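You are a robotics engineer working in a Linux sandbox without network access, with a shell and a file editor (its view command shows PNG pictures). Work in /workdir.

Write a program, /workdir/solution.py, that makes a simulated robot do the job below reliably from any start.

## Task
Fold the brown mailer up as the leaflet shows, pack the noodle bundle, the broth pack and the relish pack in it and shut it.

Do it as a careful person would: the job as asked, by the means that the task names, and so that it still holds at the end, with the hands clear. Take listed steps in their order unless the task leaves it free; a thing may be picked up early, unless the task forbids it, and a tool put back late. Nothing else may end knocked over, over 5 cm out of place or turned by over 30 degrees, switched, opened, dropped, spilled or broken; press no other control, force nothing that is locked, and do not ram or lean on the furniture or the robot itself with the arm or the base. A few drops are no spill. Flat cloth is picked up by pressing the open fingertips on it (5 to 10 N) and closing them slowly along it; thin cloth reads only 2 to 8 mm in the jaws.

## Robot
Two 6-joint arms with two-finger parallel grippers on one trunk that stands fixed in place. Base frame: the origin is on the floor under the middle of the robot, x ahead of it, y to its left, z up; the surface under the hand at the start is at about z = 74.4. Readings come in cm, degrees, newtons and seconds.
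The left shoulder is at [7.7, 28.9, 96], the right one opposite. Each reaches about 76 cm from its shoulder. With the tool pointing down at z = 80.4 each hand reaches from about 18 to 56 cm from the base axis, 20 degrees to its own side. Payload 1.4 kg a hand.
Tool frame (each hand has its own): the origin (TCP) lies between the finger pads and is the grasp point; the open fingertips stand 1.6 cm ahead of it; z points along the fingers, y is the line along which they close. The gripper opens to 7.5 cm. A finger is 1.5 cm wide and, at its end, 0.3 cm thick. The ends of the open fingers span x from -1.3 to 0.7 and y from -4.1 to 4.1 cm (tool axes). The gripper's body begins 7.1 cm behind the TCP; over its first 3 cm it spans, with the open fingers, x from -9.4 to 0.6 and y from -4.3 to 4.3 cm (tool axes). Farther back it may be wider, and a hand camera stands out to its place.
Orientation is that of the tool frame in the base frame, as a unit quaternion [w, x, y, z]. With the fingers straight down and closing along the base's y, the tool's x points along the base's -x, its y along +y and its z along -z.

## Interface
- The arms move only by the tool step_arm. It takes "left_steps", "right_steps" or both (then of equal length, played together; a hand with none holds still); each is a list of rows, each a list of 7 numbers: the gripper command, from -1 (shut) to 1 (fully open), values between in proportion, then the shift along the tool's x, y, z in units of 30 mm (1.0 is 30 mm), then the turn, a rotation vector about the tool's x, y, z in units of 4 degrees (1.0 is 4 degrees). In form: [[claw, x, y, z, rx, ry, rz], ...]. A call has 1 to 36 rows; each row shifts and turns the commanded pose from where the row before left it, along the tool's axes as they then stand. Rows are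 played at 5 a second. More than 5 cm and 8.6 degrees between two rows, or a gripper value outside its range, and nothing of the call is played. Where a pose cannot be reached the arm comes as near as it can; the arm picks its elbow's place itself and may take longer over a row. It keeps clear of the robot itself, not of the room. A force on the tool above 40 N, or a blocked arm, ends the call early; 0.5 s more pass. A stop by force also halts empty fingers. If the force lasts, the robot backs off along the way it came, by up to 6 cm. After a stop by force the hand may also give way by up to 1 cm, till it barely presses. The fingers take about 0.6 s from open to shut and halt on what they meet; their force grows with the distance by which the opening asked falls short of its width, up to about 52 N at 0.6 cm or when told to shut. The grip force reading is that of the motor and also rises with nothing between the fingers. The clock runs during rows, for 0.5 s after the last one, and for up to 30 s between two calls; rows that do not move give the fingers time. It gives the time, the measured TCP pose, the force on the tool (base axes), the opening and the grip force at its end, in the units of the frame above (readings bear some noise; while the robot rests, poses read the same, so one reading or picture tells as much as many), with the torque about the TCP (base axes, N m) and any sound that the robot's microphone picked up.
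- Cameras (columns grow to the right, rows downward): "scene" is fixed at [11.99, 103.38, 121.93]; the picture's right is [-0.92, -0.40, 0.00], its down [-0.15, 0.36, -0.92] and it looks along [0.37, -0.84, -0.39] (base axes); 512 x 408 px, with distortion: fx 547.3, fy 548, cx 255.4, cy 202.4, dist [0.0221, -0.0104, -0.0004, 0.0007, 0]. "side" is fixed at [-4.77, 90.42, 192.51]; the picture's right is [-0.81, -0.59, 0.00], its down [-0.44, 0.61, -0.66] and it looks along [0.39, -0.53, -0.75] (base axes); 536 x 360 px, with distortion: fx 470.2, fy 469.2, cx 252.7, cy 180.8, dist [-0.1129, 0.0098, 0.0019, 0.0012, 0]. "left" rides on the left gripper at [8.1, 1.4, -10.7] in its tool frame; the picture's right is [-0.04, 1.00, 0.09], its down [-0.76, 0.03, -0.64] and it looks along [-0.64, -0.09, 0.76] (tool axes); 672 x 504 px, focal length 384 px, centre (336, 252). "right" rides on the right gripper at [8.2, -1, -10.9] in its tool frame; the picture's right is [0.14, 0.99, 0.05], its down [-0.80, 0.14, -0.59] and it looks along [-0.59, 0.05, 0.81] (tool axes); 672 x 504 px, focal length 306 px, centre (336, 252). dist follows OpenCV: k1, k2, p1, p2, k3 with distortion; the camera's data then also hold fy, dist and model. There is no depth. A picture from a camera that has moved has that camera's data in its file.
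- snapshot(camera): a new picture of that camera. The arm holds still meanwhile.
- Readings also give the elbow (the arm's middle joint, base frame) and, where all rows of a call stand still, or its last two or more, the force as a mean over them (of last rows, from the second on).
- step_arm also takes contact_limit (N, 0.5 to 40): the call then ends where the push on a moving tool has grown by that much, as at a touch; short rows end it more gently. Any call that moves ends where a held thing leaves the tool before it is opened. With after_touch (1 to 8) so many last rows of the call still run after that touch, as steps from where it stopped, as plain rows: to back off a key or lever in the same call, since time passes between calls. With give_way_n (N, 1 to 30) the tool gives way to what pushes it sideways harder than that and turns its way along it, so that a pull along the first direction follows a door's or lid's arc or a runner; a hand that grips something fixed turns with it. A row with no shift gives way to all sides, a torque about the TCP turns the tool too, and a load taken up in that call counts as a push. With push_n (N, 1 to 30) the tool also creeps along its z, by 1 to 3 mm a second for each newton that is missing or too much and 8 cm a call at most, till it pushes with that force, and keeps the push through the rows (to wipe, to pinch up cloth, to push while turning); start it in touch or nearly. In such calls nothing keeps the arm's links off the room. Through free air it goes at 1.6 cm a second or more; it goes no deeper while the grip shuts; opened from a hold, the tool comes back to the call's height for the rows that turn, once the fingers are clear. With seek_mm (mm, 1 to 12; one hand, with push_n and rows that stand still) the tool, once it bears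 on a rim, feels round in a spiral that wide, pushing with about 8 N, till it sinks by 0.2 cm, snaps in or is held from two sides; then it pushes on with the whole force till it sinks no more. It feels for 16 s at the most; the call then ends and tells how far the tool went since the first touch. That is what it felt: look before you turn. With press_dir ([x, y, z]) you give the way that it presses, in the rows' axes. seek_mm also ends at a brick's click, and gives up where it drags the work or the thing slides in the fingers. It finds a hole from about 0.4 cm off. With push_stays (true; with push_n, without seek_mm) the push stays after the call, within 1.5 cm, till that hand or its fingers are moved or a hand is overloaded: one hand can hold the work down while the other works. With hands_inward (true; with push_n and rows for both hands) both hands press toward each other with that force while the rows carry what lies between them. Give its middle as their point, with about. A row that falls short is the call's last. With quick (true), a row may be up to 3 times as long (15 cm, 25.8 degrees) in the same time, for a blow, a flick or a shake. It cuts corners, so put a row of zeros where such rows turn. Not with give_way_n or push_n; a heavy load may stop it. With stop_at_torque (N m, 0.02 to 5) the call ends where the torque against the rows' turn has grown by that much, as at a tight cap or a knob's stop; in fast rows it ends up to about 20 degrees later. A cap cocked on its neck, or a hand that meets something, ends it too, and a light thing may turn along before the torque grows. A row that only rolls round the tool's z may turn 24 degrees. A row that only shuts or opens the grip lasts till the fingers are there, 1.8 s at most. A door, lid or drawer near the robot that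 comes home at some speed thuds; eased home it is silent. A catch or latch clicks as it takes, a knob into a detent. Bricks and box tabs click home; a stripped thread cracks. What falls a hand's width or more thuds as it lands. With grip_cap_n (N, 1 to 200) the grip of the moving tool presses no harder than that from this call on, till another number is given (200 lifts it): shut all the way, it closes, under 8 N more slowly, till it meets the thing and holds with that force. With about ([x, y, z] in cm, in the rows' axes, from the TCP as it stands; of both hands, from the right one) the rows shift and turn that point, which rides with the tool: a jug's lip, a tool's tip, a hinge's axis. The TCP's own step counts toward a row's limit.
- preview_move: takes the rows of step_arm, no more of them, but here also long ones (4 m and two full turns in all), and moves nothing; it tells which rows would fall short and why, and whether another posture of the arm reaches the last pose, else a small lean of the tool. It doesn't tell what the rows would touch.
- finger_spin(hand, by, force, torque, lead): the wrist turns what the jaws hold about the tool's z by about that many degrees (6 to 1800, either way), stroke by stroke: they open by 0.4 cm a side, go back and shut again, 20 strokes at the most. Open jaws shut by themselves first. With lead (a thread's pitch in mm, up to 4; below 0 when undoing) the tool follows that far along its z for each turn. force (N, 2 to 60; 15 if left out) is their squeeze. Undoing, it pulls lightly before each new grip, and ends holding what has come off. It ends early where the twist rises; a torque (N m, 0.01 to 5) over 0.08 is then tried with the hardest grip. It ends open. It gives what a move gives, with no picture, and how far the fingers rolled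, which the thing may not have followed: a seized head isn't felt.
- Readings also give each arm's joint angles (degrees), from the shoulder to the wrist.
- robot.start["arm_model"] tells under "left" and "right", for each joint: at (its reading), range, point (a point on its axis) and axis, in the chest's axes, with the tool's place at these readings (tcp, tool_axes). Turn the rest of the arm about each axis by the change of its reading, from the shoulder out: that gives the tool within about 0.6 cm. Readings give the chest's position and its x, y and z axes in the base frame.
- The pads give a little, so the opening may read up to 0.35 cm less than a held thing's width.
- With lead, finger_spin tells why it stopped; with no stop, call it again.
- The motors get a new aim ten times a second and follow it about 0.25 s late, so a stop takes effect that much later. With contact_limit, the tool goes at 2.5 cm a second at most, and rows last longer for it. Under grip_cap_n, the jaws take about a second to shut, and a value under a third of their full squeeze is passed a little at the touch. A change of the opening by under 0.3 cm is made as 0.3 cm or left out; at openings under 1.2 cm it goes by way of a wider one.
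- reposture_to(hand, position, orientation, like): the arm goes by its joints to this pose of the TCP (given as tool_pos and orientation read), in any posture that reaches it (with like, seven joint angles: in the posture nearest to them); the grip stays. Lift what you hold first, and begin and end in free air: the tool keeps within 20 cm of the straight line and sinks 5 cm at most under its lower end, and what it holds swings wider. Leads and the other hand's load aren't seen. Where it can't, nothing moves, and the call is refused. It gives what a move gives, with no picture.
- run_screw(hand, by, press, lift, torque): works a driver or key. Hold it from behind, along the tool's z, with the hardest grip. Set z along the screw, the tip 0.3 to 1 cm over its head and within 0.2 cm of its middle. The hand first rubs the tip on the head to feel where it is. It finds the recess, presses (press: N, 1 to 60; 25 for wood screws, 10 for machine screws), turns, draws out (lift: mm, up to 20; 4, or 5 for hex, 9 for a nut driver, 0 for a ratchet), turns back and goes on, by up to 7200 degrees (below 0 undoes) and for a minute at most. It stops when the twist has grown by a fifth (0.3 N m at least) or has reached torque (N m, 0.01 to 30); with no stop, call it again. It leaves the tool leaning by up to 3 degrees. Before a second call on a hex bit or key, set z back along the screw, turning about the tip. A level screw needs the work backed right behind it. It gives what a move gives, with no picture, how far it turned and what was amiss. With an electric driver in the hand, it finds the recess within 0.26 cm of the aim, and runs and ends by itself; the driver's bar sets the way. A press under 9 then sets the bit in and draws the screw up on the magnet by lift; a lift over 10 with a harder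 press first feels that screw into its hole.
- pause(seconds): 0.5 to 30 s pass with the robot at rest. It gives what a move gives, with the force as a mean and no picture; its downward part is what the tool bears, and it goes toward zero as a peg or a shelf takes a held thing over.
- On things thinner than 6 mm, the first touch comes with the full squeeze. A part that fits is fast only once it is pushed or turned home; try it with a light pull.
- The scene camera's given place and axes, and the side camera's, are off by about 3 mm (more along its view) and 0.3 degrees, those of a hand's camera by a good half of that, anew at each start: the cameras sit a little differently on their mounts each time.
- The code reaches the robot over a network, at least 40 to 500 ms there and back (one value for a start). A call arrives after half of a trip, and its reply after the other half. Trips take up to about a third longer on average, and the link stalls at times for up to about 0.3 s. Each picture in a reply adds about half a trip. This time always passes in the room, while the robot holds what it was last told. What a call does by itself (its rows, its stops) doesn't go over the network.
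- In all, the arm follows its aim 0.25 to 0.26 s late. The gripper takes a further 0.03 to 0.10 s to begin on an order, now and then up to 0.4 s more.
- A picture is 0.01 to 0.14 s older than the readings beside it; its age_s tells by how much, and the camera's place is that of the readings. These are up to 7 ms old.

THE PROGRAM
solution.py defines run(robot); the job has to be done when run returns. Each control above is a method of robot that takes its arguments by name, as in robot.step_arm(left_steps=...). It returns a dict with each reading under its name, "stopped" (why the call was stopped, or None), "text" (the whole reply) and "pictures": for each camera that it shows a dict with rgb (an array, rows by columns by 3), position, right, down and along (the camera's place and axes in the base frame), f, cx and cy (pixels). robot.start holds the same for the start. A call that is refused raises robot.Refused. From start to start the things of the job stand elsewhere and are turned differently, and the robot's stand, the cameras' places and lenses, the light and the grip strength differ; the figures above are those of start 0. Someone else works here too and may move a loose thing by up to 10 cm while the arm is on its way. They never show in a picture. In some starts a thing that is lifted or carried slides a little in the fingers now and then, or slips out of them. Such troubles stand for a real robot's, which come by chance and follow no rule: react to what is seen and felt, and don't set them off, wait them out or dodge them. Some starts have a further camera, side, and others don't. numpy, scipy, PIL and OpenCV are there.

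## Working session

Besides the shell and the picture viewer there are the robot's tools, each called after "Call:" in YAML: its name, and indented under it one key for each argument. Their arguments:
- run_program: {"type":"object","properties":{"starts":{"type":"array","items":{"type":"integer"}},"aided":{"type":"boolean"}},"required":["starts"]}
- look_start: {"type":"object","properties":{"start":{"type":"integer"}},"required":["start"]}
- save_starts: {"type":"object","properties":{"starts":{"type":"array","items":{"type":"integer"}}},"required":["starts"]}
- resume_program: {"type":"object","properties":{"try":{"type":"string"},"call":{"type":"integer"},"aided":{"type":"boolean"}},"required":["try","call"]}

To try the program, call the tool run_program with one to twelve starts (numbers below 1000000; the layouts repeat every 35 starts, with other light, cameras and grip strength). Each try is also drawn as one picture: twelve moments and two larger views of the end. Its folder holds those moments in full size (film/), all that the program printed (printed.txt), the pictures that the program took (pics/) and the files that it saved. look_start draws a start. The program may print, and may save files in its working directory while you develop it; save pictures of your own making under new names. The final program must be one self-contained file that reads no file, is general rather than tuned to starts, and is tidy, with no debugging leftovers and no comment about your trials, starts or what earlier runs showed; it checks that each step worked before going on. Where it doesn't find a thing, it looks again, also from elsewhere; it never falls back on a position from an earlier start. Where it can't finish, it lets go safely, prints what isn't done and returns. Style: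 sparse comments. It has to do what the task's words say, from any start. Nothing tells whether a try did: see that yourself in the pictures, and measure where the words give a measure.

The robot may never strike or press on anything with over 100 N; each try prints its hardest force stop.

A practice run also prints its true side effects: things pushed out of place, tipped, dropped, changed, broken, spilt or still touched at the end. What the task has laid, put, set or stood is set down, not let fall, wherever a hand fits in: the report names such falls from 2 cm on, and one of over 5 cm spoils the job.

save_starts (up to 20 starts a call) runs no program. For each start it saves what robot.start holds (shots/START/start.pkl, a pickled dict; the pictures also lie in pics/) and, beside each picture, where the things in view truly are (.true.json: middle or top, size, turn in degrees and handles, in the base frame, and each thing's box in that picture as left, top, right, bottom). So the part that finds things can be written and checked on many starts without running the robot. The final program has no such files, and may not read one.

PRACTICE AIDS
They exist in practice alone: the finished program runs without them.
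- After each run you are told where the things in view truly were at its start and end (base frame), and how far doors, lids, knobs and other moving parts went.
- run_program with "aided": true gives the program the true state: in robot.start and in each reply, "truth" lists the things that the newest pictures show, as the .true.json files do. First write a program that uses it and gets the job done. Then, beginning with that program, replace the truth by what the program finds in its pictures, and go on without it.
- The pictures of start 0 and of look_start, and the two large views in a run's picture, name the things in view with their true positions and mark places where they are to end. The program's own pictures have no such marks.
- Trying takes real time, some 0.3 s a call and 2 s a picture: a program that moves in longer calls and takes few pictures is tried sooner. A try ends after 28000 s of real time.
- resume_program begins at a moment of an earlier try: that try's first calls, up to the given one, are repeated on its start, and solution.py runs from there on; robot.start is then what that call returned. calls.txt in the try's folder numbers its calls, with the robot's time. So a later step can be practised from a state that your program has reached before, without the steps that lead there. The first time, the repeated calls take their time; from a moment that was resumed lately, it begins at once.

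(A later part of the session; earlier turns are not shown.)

View /tmp/a.png

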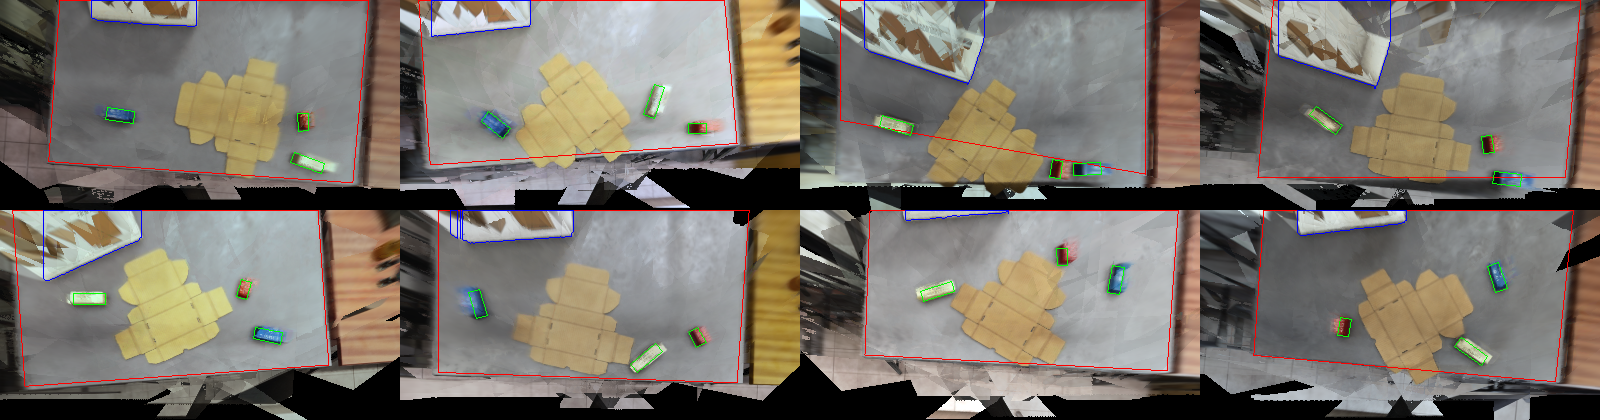

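```bash
cd /workdir/dev && wc -l core.py boxm.py eye.py room.py arr.py fold.py lid.py t3.py aid.py && cat b.sh && cat cfg.txt ../cfg.txt 2>/dev/null; cat core.py
```

```text
  338 core.py
   50 boxm.py
  270 eye.py
  175 room.py
  210 arr.py
  348 fold.py
  136 lid.py
   50 t3.py
   81 aid.py
 1658 total
#!/bin/bash
./mk.sh core.py boxm.py eye.py room.py arr.py fold.py lid.py aid.py "$@"
-
arrange fold pack('noodle') pack('broth') pack('relish') shut(R) park(L,R) wait(5) look
override
import re
from itertools import islice, product

import cv2
import numpy as np
from scipy.optimize import least_squares
from scipy.spatial.transform import Rotation as Rot

UP = np.array([0.0, 0.0, 1.0])


class Failed(Exception):
    pass


# ---------------------------------------------------------------- geometry

def unit(v):
    v = np.asarray(v, float)
    return v / np.linalg.norm(v)


def sin(deg):
    return np.sin(np.radians(deg))


def cos(deg):
    return np.cos(np.radians(deg))


def wrap(deg):
    return (deg + 180) % 360 - 180


def pose(p=(0, 0, 0), R=None):
    T = np.eye(4)
    T[:3, 3] = p
    if R is not None:
        T[:3, :3] = R
    return T


def turn(rotvec, about=(0, 0, 0)):
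    R = cv2.Rodrigues(np.radians(np.asarray(rotvec, float)))[0]
    return pose(about - R @ about, R)


def rotvec(R):
    return Rot.from_matrix(R[:3, :3]).as_rotvec(degrees=True)


def inv(T):
    return pose(-T[:3, :3].T @ T[:3, 3], T[:3, :3].T)


def apply(T, points):
    return np.asarray(points, float) @ T[:3, :3].T + T[:3, 3]


def heading(T):
    return np.degrees(np.arctan2(T[1, 0], T[0, 0]))


def flat_pose(x, y, z, yaw):
    return pose((x, y, z)) @ turn(yaw * UP)


def tool(p, z, x):
    z = unit(z)
    x = unit(x - z * (z @ x))
    return pose(p, np.c_[x, np.cross(z, x), z])


def hand(p, facing, pitch=0, roll=0):
    """Fingers down with the camera towards `facing`; then their tips swing that way by pitch, to its left by roll."""
    return pose(p) @ turn(facing * UP) @ turn([roll, 0, 0]) @ turn([0, -pitch, 0]) @ turn([180, 0, 0])


def blend(A, B, t):
    T = A @ turn(t * rotvec(inv(A) @ B))
    T[:3, 3] = (1 - t) * A[:3, 3] + t * B[:3, 3]
    return T


def gap(A, B):
    return np.linalg.norm(A[:3, 3] - B[:3, 3]), np.linalg.norm(rotvec(inv(A) @ B))


# ---------------------------------------------------------------- arms

TIP = pose((0, 0, 1.6))
LIMITS = np.array([[-148, 173], [-88, 118], [16, 175], [-88, 88], [2, 178], [-118, 118]], float)
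UPPER_ARM, FOREARM, ELBOW_BEND, WRIST = 26.4, 25.22, 13.76, 7.4
STIFFNESS = np.array([7500, 7500, 7500, 1000, 1000, 1000], float)  # N cm per radian
WRIST_TO_TIP, CAMERA = np.array([4.39, 0.0, 18.23]), np.array([9.0, 0.0, -13.8])
HAND_BALLS = np.array([(-4.4, 0, -18, 4.5), (-4.4, 0, -9, 3.8), (*CAMERA, 2.3), (0, -4, -2.8, 1.2), (0, 4, -2.8, 1.2),
                       *product((-8.3, -0.5), (-4.85, 4.85), [-7.4], [1.8])])
PLATFORM = np.array([(-8, -44.5, 80.5), (16, 44.5, 86.5)])


class Arm:
    """Kinematics of one arm. All poses are those of the point between the fingertips."""

    def __init__(self, name, side):
        self.name, self.side = name, side
        self.root = np.array([6.0, 30.0 * side, 96.0])
        self.errors = np.zeros(14)  # joint zeros, the mount's place, the camera's place, the mount's tilt

    @property
    def mount(self):
        return pose(self.errors[6:9]) @ turn([*self.errors[12:], 0], self.root)

    def chain(self, q):
        """The tip's pose, and points along the links."""
        a = -self.side * q[0]
        out, across = np.array([cos(a), sin(a), 0]), np.array([-sin(a), cos(a), 0])
        u, f, d, x0 = (sin(t) * out + cos(t) * UP for t in
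                       (q[1], q[1] + q[2] - ELBOW_BEND, sum(q[1:4]), sum(q[1:4]) + 90))
        b, r = self.side * (q[4] - 90), -self.side * q[5]
        z, y0 = cos(b) * d + sin(b) * across, cos(b) * across - sin(b) * d
        R = np.array([cos(r) * x0 + sin(r) * y0, cos(r) * y0 - sin(r) * x0, z]).T
        elbow = self.root + 2 * out + UPPER_ARM * u
        wrist = elbow + FOREARM * f + WRIST * d
        crook = elbow + 6 * (sin(q[1] + q[2]) * UP - cos(q[1] + q[2]) * out)
        return pose(wrist + R @ WRIST_TO_TIP, R), [self.root, elbow, crook, wrist - WRIST * d, wrist - 6 * x0, wrist, wrist + 7 * z]

    def forward(self, q):
        return self.chain(q)[0]

    def inverse(self, T):
        x, z = T[:3, 0], T[:3, 2]
        w = apply(T, -WRIST_TO_TIP) - self.root
        a = np.arctan2(w[1], w[0])
        out, across = np.array([np.cos(a), np.sin(a), 0]), np.array([-np.sin(a), np.cos(a), 0])
        pitch = np.arctan2(z @ out, z[2]) % (2 * np.pi)
        u, v = w @ out - WRIST * np.sin(pitch) - 2, w[2] - WRIST * np.cos(pitch)
        c = (u * u + v * v - UPPER_ARM ** 2 - FOREARM ** 2) / (2 * UPPER_ARM * FOREARM)
        bend = np.arccos(max(c, -1)) if c < 1 else 1 - c
        q2 = np.arctan2(u, v) - np.arctan2(FOREARM * np.sin(bend), UPPER_ARM + FOREARM * np.cos(bend))
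        q3 = bend + np.radians(ELBOW_BEND)
        q5 = np.pi / 2 + self.side * np.arcsin(np.clip(z @ across, -1, 1))
        x0 = np.cos(pitch) * out - np.sin(pitch) * UP
        q6 = self.side * np.arctan2(x0 @ T[:3, 1], x0 @ x)
        return np.degrees([-self.side * a, q2, q3, pitch - q2 - q3, q5, q6])

    def true_pose(self, q):
        return self.mount @ self.forward(q + self.errors[:6])

    def joints_for(self, T):
        return self.inverse(inv(self.mount) @ T) - self.errors[:6]

    def parts(self):
        """(corners, thickness) of convex pieces that enclose the arm."""
        T, links = self.now, apply(self.mount, self.chain(self.q + self.errors[:6])[1])
        finger = np.array([(-0.5, 0, 0), (0.5, 0, 0), (0.5, 0.4, 0), (-5, 0, -4.4), (-5, 1.5, -4.4), (0.6, 0, -7), (0.6, 2, -7)])
        slide = np.array(list(product((-9.3, 0.6), (0, 1.9), (-5, -7.2))))
        hand_ = [(part + (0, self.width / 2, 0)) * (1, s, 1) for part in (finger, slide) for s in (1, -1)]
        hand_.append(list(product((-9.4, 0.6), (-4.5, 4.5), (-8.2, -10))))
        return ([(np.linspace(a, b, 6), 3.2) for a, b in zip(links, links[1:])] + [(apply(T, p), 0.4) for p in hand_]
                + [(apply(T, np.linspace((0, 0, -13.5), CAMERA, 4)), 1.8)])

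    def joint_margin(self, T):
        q = self.joints_for(T)
        return min((q - LIMITS[:, 0]).min(), (LIMITS[:, 1] - q).min())

    def margin(self, T):
        """Degrees left to the joints' stops, or sixths of a cm to the platform and the shoulder."""
        if (margin := self.joint_margin(T)) < 0 or T[0, 3] > 42:
            return margin
        balls = np.array([apply(P, HAND_BALLS[:, :3]) for P in (T, self.forward(self.joints_for(T)))])
        clear = np.minimum(np.linalg.norm(balls - balls.clip(*PLATFORM), axis=2),
                           np.linalg.norm(balls - balls.clip(self.root - 9 * UP, self.root), axis=2) - 6)
        return min(margin, 6 * (clear - HAND_BALLS[:, 3]).min())

    def jacobian(self, q, at=(0, 0, 0)):
        tip = apply(self.forward(q), at)
        return np.array([apply(self.forward(q + 0.1 * e), at) - tip for e in np.eye(6)]).T / np.radians(0.1)

    def loaded(self, T, force, at=(0, 0, 0)):
        """The pose to command so that, at T, the soft joints push with this force at this point of the tool."""
        q = self.joints_for(T)
        return self.true_pose(q + np.degrees(self.jacobian(q + self.errors[:6], at).T @ force / STIFFNESS))

    def push(self, lead=None):
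        """The force with which the tip pushes when the command leads the joints by this much."""
        lead = self.q_aim - self.q if lead is None else lead
        weight = np.sqrt(STIFFNESS)
        return np.linalg.lstsq(self.jacobian(self.q).T / weight[:, None], np.radians(lead) * weight, rcond=None)[0]

    def row(self, q0, q1, opening):
        D = TIP @ inv(self.forward(q0)) @ self.forward(q1) @ inv(TIP)
        return [float(v) for v in (opening / 3.75 - 1, *D[:3, 3] / 3, *rotvec(D) / 4)]

    def read(self, reply):
        w, x, y, z = reply[self.name + "_orientation"]
        self.reading = pose(reply[self.name + "_tool_pos"], Rot.from_quat([x, y, z, w]).as_matrix()) @ TIP
        self.q = self.inverse(self.reading)
        self.force = np.array(reply[self.name + "_ft_force"], float)
        self.width = reply[self.name + "_grip_width"]

    @property
    def now(self):
        return self.true_pose(self.q)

    @property
    def aim(self):
        return self.true_pose(self.q_aim)


class Motion:
    def __init__(self, robot):
        self.robot = robot
        self.left, self.right = self.arms = Arm("left", 1), Arm("right", -1)
        self.heard = ""
        self.take(robot.start)
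        for arm in self.arms:
            arm.q_aim, arm.opening, arm.synced = arm.q, min(arm.width, 7.5), True

    def take(self, reply):
        self.reply = reply
        self.heard += " ".join(re.findall(r"heard:.*", reply["text"]))
        for arm in self.arms:
            arm.read(reply)

    def rows(self, tracks):
        """Yields, for each arm, a row and the joint angles that it leads to."""
        aims = {arm: arm.q_aim for arm in tracks}
        for i in range(max(map(len, tracks.values()))):
            goals = {arm: track[min(i, len(track) - 1)] for arm, track in tracks.items()}
            size = max(np.divide(gap(arm.forward(aims[arm]), arm.forward(q)), (4, 8)).max() for arm, (q, _) in goals.items())
            for left in range(int(size) + 1, 0, -1):
                before, aims = aims, {arm: q + (goals[arm][0] - q) / left for arm, q in aims.items()}
                yield {arm: (arm.row(before[arm], q, goals[arm][1]), q) for arm, q in aims.items()}

    def play(self, tracks, **options):
        """Plays, for each arm, a list of (joint angles, opening). Tells whether it was played to its end."""
        rows = self.rows(tracks)
        while call := list(islice(rows, 36)):
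            self.take(self.robot.step_arm(**{arm.name + "_steps": [row[arm][0] for row in call] for arm in tracks}, **options))
            text = self.reply["text"]
            end = re.search(r"row (\d+)", text)
            for arm, (row, q) in call[int(end[1]) - 1 if end else -1].items():
                arm.q_aim, arm.opening = arm.q if "now the measured one" in text else q, 3.75 * (row[0] + 1)
                arm.synced &= not end and not self.reply["stopped"]
            if "left the tool" in text:
                return False
            if "now the measured one" in text:
                raise Failed("a hand met too much resistance")
            if end and any(np.greater(gap(arm.aim, arm.true_pose(call[-1][arm][1])), (1.5, 10)).any() for arm in tracks):
                raise Failed("a move fell short")
        return True

    def allowed(self, arm, *poses):
        """Whether the arm can go through these poses without meeting the robot."""
        stops = [arm.q_aim, *map(arm.joints_for, poses)]
        rows = [arm.row(q, q + (b - a) / 6, 7.5) for a, b in zip(stops, stops[1:]) for q in np.linspace(a, b, 6, endpoint=False)]
        return "short" not in self.robot.preview_move(**{arm.name + "_steps": rows})["text"]

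    def resync(self, arm):
        """Sets the commanded pose anew; the hand has to be in free air."""
        T = arm.reading @ inv(TIP)
        x, y, z, w = Rot.from_matrix(T[:3, :3]).as_quat()
        arm.q_aim, arm.synced = arm.q, True
        self.take(self.robot.reposture_to(hand=arm.name, position=T[:3, 3].tolist(), orientation=[w, x, y, z]))

    def line(self, arm, poses, speed=2.0, opening=None):
        opening = arm.opening if opening is None else opening
        track, A = [], arm.aim
        for B in poses:
            d, a = gap(A, B)
            n = int(max(d / speed, a / min(7, 4 * speed)) - 1e-6) + 1
            for i in range(1, n + 1):
                T = blend(A, B, i / n)
                if arm.joint_margin(T) < 0:
                    raise Failed(f"the {arm.name} hand cannot reach {T[:3, 3].round(1)} {arm.joints_for(T).round()}")
                track.append((arm.joints_for(T), opening))
            A = B
        return track

    def sweep(self, arm, T, opening=None):
        opening = arm.opening if opening is None else opening
        if arm.joint_margin(T) < 0:
            raise Failed(f"the {arm.name} hand cannot reach {T[:3, 3].round(1)} {arm.joints_for(T).round()}")
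        if not arm.synced:
            self.resync(arm)
        q0, q1 = arm.q_aim, arm.joints_for(T)
        probes = [arm.forward(q) for q in np.linspace(q0, q1, 9)]
        n = int(8 * max(max(d / 3.5, a / 7.5) for d, a in map(gap, probes, probes[1:]))) + 1
        return [(q, opening) for q in np.linspace(q0, q1, n + 1)[1:]]

    def move(self, arm, *poses, speed=2.0, opening=None):
        return self.play({arm: self.line(arm, poses, speed, opening)})

    def swing(self, arm, T, opening=None):
        return self.play({arm: self.sweep(arm, T, opening)})

    def stages(self, arm, posture, *stages, **options):
        """Plays the (joint angles, opening) that posture gives while its arguments glide from stage to stage."""
        for part in zip(stages, stages[1:]):
            self.play({arm: [posture(*p) for p in np.linspace(*part, 9)[1:]]}, **options)
            note(self, 'stage', arm)

    def wait(self, seconds):
        self.take(self.robot.pause(seconds=seconds))

    def grip(self, arm, opening, force=200):
        self.play({arm: [(arm.q_aim, opening)]}, grip_cap_n=force)

    def release(self, arm, opening):
        self.move(arm, arm.now)
        self.grip(arm, opening)
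        arm.synced = False

    def follow(self, arm, path, first, last, most=10, stride=1.5, force=0.0, brace=None):
        """Leads the tip along path(first..last) against a load, pushing as hard as that takes. Tells how far it got."""
        ts = np.linspace(first, last + 0.2 * (last - first), 121)
        points = np.array([path(t)[:3, 3] for t in ts])
        way = np.r_[0, np.linalg.norm(np.diff(points, axis=0), axis=1).cumsum()]
        ahead = np.gradient(points, way, axis=0)
        i, stalls = 0, 0
        while way[100] - way[i] > 0.15 and stalls < 2:
            j = min(100, np.searchsorted(way, way[i] + stride))
            goals = {arm: arm.loaded(path(ts[j]), force * ahead[j])}
            goals.update({holder: holder.loaded(T, -0.7 * force * ahead[j]) for holder, T in (brace or {}).items()})
            self.play({mover: self.line(mover, [T], 1) for mover, T in goals.items()})
            before, i = i, min(119, np.linalg.norm(points - arm.now[:3, 3], axis=1).argmin())
            give = ((ahead[j] @ arm.jacobian(arm.q)) ** 2 / STIFFNESS).sum()
            stalls += force >= most and i <= before + 1
            force = np.clip(force + 0.8 * (way[j] - way[i]) / give, 0, most)
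        return ts[i]

    def settle(self, arm, T, tolerance=0.12, tries=3):
        """Shifts the command till the tip rests at T in spite of the joints' friction."""
        for _ in range(tries):
            miss = (T - arm.now)[:3, 3]
            if np.abs(miss).max() < tolerance:
                break
            self.move(arm, pose(0.8 * miss.clip(-1, 1)) @ arm.aim)
```

```bash
cd /workdir/dev && cat boxm.py eye.py
```

```text
# ---------------------------------------------------------------- the mailer
# Its frame lies on the counter under the middle of the base: x to the right, y towards the lid.

CARD = 0.3
HALF_X, HALF_Y, HEIGHT = 10.33, 5.9, 6.3
EAR_X, WING_X, LID_Y, TUCK_Y = 10.0, 9.22, 12.23, 23.75
TOP_X, INNER_X, EDGE_X = 16.63, 17.31, 23.45


def mirrored(half):
    return half + [(-x, y) for x, y in half[::-1]]


def cut_panels():
    """name: (parent, point on the crease, axis of the crease, outline on the flat blank)"""
    panels = {
        "base": (None, None, None, mirrored([(HALF_X, -HALF_Y), (HALF_X, HALF_Y)])),
        "front": ("base", (0, -HALF_Y), (-1, 0), mirrored([(EAR_X, -12.2), (EAR_X, -HALF_Y)])),
        "back": ("base", (0, HALF_Y), (1, 0), mirrored([(EAR_X, HALF_Y), (EAR_X, LID_Y)])),
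        "lid": ("back", (0, LID_Y), (1, 0), mirrored([(WING_X, LID_Y), (WING_X, TUCK_Y)])),
        "tuck": ("lid", (0, TUCK_Y), (1, 0), mirrored([(8.77, TUCK_Y), (8.75, 27.6), (8.1, 28.8), (6.95, 29.4)])),
    }
    ear = [(EAR_X, 6.2), (15.2, 6.2), (15.5, 6.5), (15.5, 10.42), (13.0, 11.83), (EAR_X, 12.02)]
    wing = [(WING_X, 12.6), (10.13, 12.67), (11.44, 13.3), (12.98, 14.8), (14.6, 17.28), (14.6, 21.15), (WING_X, 23.08)]
    sides = {
        "front ear": ("front", EAR_X, [(x, -y) for x, y in ear[::-1]]),
        "back ear": ("back", EAR_X, ear),
        "wing": ("lid", WING_X, wing),
        "outer": ("base", HALF_X, [(HALF_X, -6.06), (TOP_X, -6.06), (TOP_X, 6.06), (HALF_X, 6.06)]),
        "top": ("outer", TOP_X, [(TOP_X, -5.67), (INNER_X, -5.64), (INNER_X, 5.64), (TOP_X, 5.67)]),
        "inner": ("top", INNER_X, [(INNER_X, -5.64), (EDGE_X, -5.35), (EDGE_X, 5.35), (INNER_X, 5.64)]),
    }
    for side, s in (("left ", -1), ("right ", 1)):
        for name, (parent, x, outline) in sides.items():
            parent = side + parent if parent in sides else parent
            panels[side + name] = (parent, (s * x, 0), (0, -s), [(s * u, v) for u, v in outline[::s]])
    return panels


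PANELS = cut_panels()


def panel_frames(B, folds):
    frames = {"base": B}
    for name, (parent, point, axis, _) in PANELS.items():
        if parent:
            frames[name] = frames[parent] @ turn(folds.get(name, 0) * np.r_[axis, 0], np.r_[point, CARD / 2])
    return frames


# ---------------------------------------------------------------- seeing

CUBE = np.array(list(product((-1, 1), repeat=3)))
TRUNK = np.array(list(product(PLATFORM[:, 0], np.linspace(*PLATFORM[:, 1], 10), PLATFORM[:, 2])))
ARM_SPREAD = [0.7, 0.7, 0.7, 3, 2, 3, 1.2, 0.5, 0.4, 0, 0, 0, 0.6, 0.6]
OPEN_TIPS = np.array([(0.41, -3.96, 0), (0.41, 3.96, 0)])
CAMERA_SPREAD = [0.3, 0.3, 0.8, 0.3, 0.3, 0.3]


def edge_samples():
    samples = []
    for index, (_, _, _, outline) in enumerate(PANELS.values()):
        for a, b in zip(np.array(outline, float), np.roll(outline, -1, axis=0)):
            n, (tx, ty) = int(np.linalg.norm(b - a) / 0.7), unit(b - a)
            samples += [(index, *(a + t * (b - a)), CARD / 2, 1, tx, ty, 0, t > 0) for t in [0, *(np.arange(n) + 0.5) / max(n, 1)]]
    samples = np.array(samples)
    return samples[:, 0].astype(int), samples[:, 1:5], samples[:, 5:8], samples[:, 8] > 0


EDGE_PANEL, EDGE_POINT, EDGE_TANGENT, EDGE_PLAIN = edge_samples()
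PANEL_STARTS = np.flatnonzero(np.diff(EDGE_PANEL)) + 1


def sample(image, pixels):
    pixels = np.asarray(pixels, np.float32).clip(-9, 9999)
    return cv2.remap(image, pixels[..., 0], pixels[..., 1], cv2.INTER_LINEAR)


def grown(mask, radius):
    return cv2.distanceTransform((mask == 0).astype(np.uint8), cv2.DIST_L2, 5) <= radius


class Camera:
    def __init__(self, name, arm):
        self.name, self.arm = name, arm
        self.errors, self.spread = (arm.errors, ARM_SPREAD) if arm else (np.zeros(6), CAMERA_SPREAD)
        self.counter, self.card = np.array([0.11, 0.08]), np.array([0.27, 0.46])  # log R/G, log G/B


class View:
    def __init__(self, camera, picture, arms):
        self.camera, self.f = camera, picture["f"]
        self.centre = np.array([picture["cx"], picture["cy"]]) - 0.5
        self.given = pose(picture["position"], np.c_[picture["right"], picture["down"], picture["along"]])
        if camera.arm:
            self.q, self.given = camera.arm.q, inv(camera.arm.reading) @ self.given
        K = [np.c_[np.diag([self.f, fy, 0])[:, :2], [*self.centre, 1]] for fy in (picture.get("fy", self.f), self.f)]
        rgb = cv2.undistort(np.ascontiguousarray(picture["rgb"]), K[0], np.array(picture.get("dist", np.zeros(5))), None, K[1])
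        self.rgb = cv2.GaussianBlur(rgb.astype(np.float32), (0, 0), 0.8) + 3
        robot = np.zeros(rgb.shape[:2], np.uint8)
        for corners, thickness in [(TRUNK, 0.5)] + [part for arm in arms for part in arm.parts()[:-1 if arm is camera.arm else None]]:
            points = apply(inv(self.place()), (corners[:, None] + thickness * CUBE).reshape(-1, 3))
            if (points[:, 2] > 2).any():
                cv2.fillConvexPoly(robot, cv2.convexHull(self.pixels(points[points[:, 2] > 2]).astype(np.int32)), 1)
        self.clear = ((robot == 0) & ~grown(rgb.max(2) == 0, 1)).astype(np.float32)
        self.classify()

    def place(self):
        arm, errors = self.camera.arm, self.camera.errors
        if arm:
            return arm.true_pose(self.q) @ pose(errors[9:12]) @ self.given
        return self.given @ pose(errors[:3]) @ turn(errors[3:])

    def pixels(self, points):
        return points[..., :2] / np.maximum(points[..., 2:], 0.5) * self.f + self.centre

    def tint(self):
        return -np.diff(np.log(self.rgb), axis=2)

    def classify(self):
        tint, card = self.tint() - self.camera.counter, self.camera.card - self.camera.counter
        self.brown = ((tint @ card > 0.55 * card @ card) & (tint[..., 0] < 1.3 * tint[..., 1]) & (self.rgb[..., 0] > 35)).astype(np.float32)
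        votes = self.clear * (2 * self.brown - 1) * (self.rgb[..., 0] > 35)
        self.votes = cv2.resize(votes, None, fx=0.25, fy=0.25, interpolation=cv2.INTER_AREA)

    def outline(self, frames):
        """The model's edge points in the camera's frame, and the frames of their panels."""
        frames = (inv(self.place()) @ frames)[EDGE_PANEL, :3]
        return np.einsum("nij,nj->ni", frames, EDGE_POINT), frames[..., :3]

    def cover(self, points, shape):
        mask = np.zeros(shape, np.uint8)
        pixels = (self.pixels(points) + 0.5) * shape[0] / self.rgb.shape[0] - 0.5
        for polygon in np.split(np.round(8 * pixels).astype(np.int32), PANEL_STARTS):
            cv2.fillPoly(mask, [polygon], 1, shift=3)
        return mask

    def agreement(self, frames):
        """The areas of the model's silhouette that are brown in the picture, and that are not."""
        points, _ = self.outline(frames)
        votes = self.votes[self.cover(points, self.votes.shape) > 0]
        return np.array([votes[votes > 0].sum(), -votes[votes < 0].sum()]) * (0.1 if self.camera.arm else 0.7)

    def edges(self, frames, reach):
        """Seeks the card's edge up to `reach` cm from the silhouette. Gives a function for the distances from there."""
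        points, axes = self.outline(frames)
        tangents = np.einsum("nij,nj->ni", axes, EDGE_TANGENT)
        normals = np.cross(points, tangents)
        normals *= np.sign((normals * np.cross(tangents, axes[..., 2])).sum(1, keepdims=True)) / np.hypot(*normals.T[:2])[:, None]
        rims = RIM * np.sign((normals * axes[..., 2]).sum(1, keepdims=True)) * axes[..., 2]
        pixels, scales = self.pixels(points + rims), self.f / np.maximum(points[:, 2], 1)
        bare = (1 - self.cover(points, self.clear.shape)) * self.clear
        outside = sample(bare, pixels[:, None] + np.array([[2], [4], [7]]) * normals[:, None, :2]).min(1) > 0.8
        use = np.flatnonzero(outside & EDGE_PLAIN & (points[:, 2] > 4))
        if not len(use):
            return lambda frames: []
        steps = np.arange(-1, 1.001, 0.01) * (reach * scales[use, None] + 7)
        rays = pixels[use, None] + steps[..., None] * normals[use, None, :2]

        def along(image, by):
            return sample(image, rays + by * normals[use, None, :2])

        warmth = self.rgb[..., 0] - np.exp(self.camera.counter.sum()) * self.rgb[..., 2]
        drop = (along(warmth, -0.7) - along(warmth, 0.7)) * (1 - 0.4 * np.linspace(-1, 1, 201) ** 2)
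        drop *= (along(self.brown * self.clear, -3) > 0.5) & (along((1 - self.brown) * self.clear, 3.5) > 0.5)
        best = np.arange(len(use)), drop.argmax(1)
        good = drop[best] > 3
        use, found = use[good], rays[best][good]

        def misses(frames):
            return ((self.pixels(self.outline(frames)[0][use] + rims[use]) - found) * normals[use, :2]).sum(1) / scales[use]

        misses.found = found
        return misses


RIM = 0.1


class Eyes(Motion):
    def __init__(self, robot):
        super().__init__(robot)
        self.cameras = {name: Camera(name, getattr(self, name, None)) for name in ("scene", "left", "right")}
        self.B, self.shift, self.folds = flat_pose(40, 0, 74.3, 0), np.zeros(4), dict.fromkeys(PANELS, 0.0)

    def view(self, name):
        return View(self.cameras[name], self.robot.snapshot(camera=name)["pictures"][name], self.arms)

    def frames(self):
        return np.array(list(panel_frames(self.B @ flat_pose(*self.shift), self.folds).values()))

    def agreement(self, views):
        frames = self.frames()
        return sum(view.agreement(frames) for view in views)

    def unknowns(self, spreads, folds=(), cameras=()):
        """(where it is kept, its key, its expected value, its spread) of each quantity to be found."""
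        return ([(self.shift, i, 0, spread) for i, spread in enumerate(spreads) if spread]
                + [(self.folds, name, self.folds[name], spread) for name, spread in dict(folds).items()]
                + [(camera.errors, i, 0, spread) for camera in cameras for i, spread in enumerate(camera.spread) if spread])

    def adopt(self):
        self.B = self.B @ flat_pose(*self.shift)
        self.shift[:] = 0

    def climb(self, views, unknowns):
        """Fits the model roughly, by the area that it covers."""
        def score():
            return self.agreement(views) @ (1, -1) - 3 * sum(((home[key] - mean) / spread) ** 2 for home, key, mean, spread in unknowns)

        best = score()
        for step in (1, 0.5, 0.5, 0.25, 0.25, 0.12):
            for (home, key, _, spread), way in product(unknowns, (step, -step)):
                while True:
                    home[key] += way * spread
                    if (new := score()) <= best:
                        break
                    best = new
                home[key] -= way * spread
        self.adopt()
        return best, self.B

    def search(self, views, places):
        def score(B):
            self.B = B
            return self.agreement(views) @ (1, -1)

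        tries = []
        for self.B in sorted(places, key=score)[-6:]:
            tries.append(self.climb(views, self.unknowns((3, 3, 0, 10))))
        self.B = max(tries, key=lambda found: found[0])[1]

    def fit(self, views, unknowns, reaches):
        """Fits the model finely, by its silhouette. Tells how far each unknown is left in doubt."""
        spreads = np.array([unknown[3] for unknown in unknowns])
        for reach in reaches:
            edges = [view.edges(self.frames(), reach) for view in views]

            def misses():
                frames = self.frames()
                return np.concatenate([edge(frames) for edge in edges])

            r, J = misses(), []
            for home, key, _, spread in unknowns:
                home[key] += spread / 100
                J.append((misses() - r) * 100)
                home[key] -= spread / 100
            J, step = np.array(J), np.zeros(len(unknowns))
            away = np.array([home[key] - mean for home, key, mean, _ in unknowns]) / spreads
            for _ in range(4):
                weights = 6 / (1 + ((r + step @ J) / (0.4 * reach)) ** 2)
                doubt = np.linalg.inv(J * weights @ J.T + np.eye(len(J)))
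                step = -doubt @ (J * weights @ r + away)
            for (home, key, _, spread), by in zip(unknowns, step):
                home[key] += by * spread
        self.adopt()
        self.last = r, edges
        return np.sqrt(np.diag(doubt)) * spreads

    def learn_colours(self, views):
        for camera in {view.camera for view in views}:
            card, counter = [], []
            for view in (view for view in views if view.camera is camera):
                cover = view.cover(view.outline(self.frames())[0], view.clear.shape) > 0
                lit = (view.clear > 0) & (view.rgb[..., 0] > 45)
                card.append(view.tint()[cover & lit])
                counter.append(view.tint()[grown(cover, 70 if camera.arm else 20) & ~cover & lit])
            if min(sum(map(len, card)), sum(map(len, counter))) > 1500:
                camera.card, camera.counter = (np.median(np.vstack(tints), axis=0) for tints in (card, counter))
        for view in views:
            view.classify()

    def find_blank(self, views):
        z = self.B[2, 3]
        self.search(views, [flat_pose(x, y, z, yaw) for x, y, yaw in product(range(24, 62, 6), range(-36, 40, 6), range(0, 360, 20))])
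        self.learn_colours(views)
        self.climb(views, self.unknowns((3, 3, 0, 10)))

    def seat_camera(self, views):
        """Finds a camera's place on its hand from where the open fingertips show."""
        view, grey, found = views[0], np.median([view.rgb.mean(2) for view in views], axis=0), []

        def tips(shift):
            return view.pixels(apply(inv(view.given), OPEN_TIPS - shift))

        for centre in tips(0):
            grid = centre + np.dstack(np.meshgrid(*[np.arange(-25, 25, 0.25)] * 2))
            patch = sample(grey, grid)
            dark = grid[patch <= (np.median(patch[:60]) + np.percentile(patch, 8)) / 2]
            found.append(dark[dark[:, 1] < dark[:, 1].min() + 3].mean(0))
        view.camera.errors[9:12] = least_squares(lambda shift: np.r_[(tips(shift) - found).ravel(), 2 * shift], np.zeros(3)).x

    def calibrate(self, views):
        self.fit(views, self.unknowns((3, 3, 1, 6), cameras=self.cameras.values()), (3, 3, 2, 2, 1.2, 0.8, 0.5, 0.3, 0.3))

    def scan(self, views, name):
        """Gives up a crease's expected angle if another one explains the pictures much better."""
        def score(angle):
            self.folds[name] = angle
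            return self.agreement(views) @ (1, -1) - min(10, abs(angle - expected) / 3)

        expected = self.folds[name]
        self.folds[name] = max([expected, *range(-50, 120, 10)], key=score)

    def look(self, worked=()):
        """Finds the mailer anew, with the creases that were just worked to about these angles."""
        self.folds.update(worked)
        self.track([self.view(name) for name in self.cameras], dict.fromkeys(worked, 15))

    def track(self, views, worked):
        self.climb(views, self.unknowns((2, 2, 0, 6), worked))
        right, wrong = self.agreement(views)
        if wrong > 0.15 * right:
            self.search(views, [self.B @ flat_pose(x, y, 0, yaw) for x, y, yaw in product(range(-12, 13, 4), range(-12, 13, 4), range(-60, 61, 15))])
        for name in worked:
            self.scan(views, name)
        loose = {name: 1.5 + 3 * (abs(angle) > 8) for name, angle in self.folds.items()}
        self.fit(views, self.unknowns((1, 1, 0, 3), loose | worked), (1.2, 0.8, 0.5, 0.3))
```

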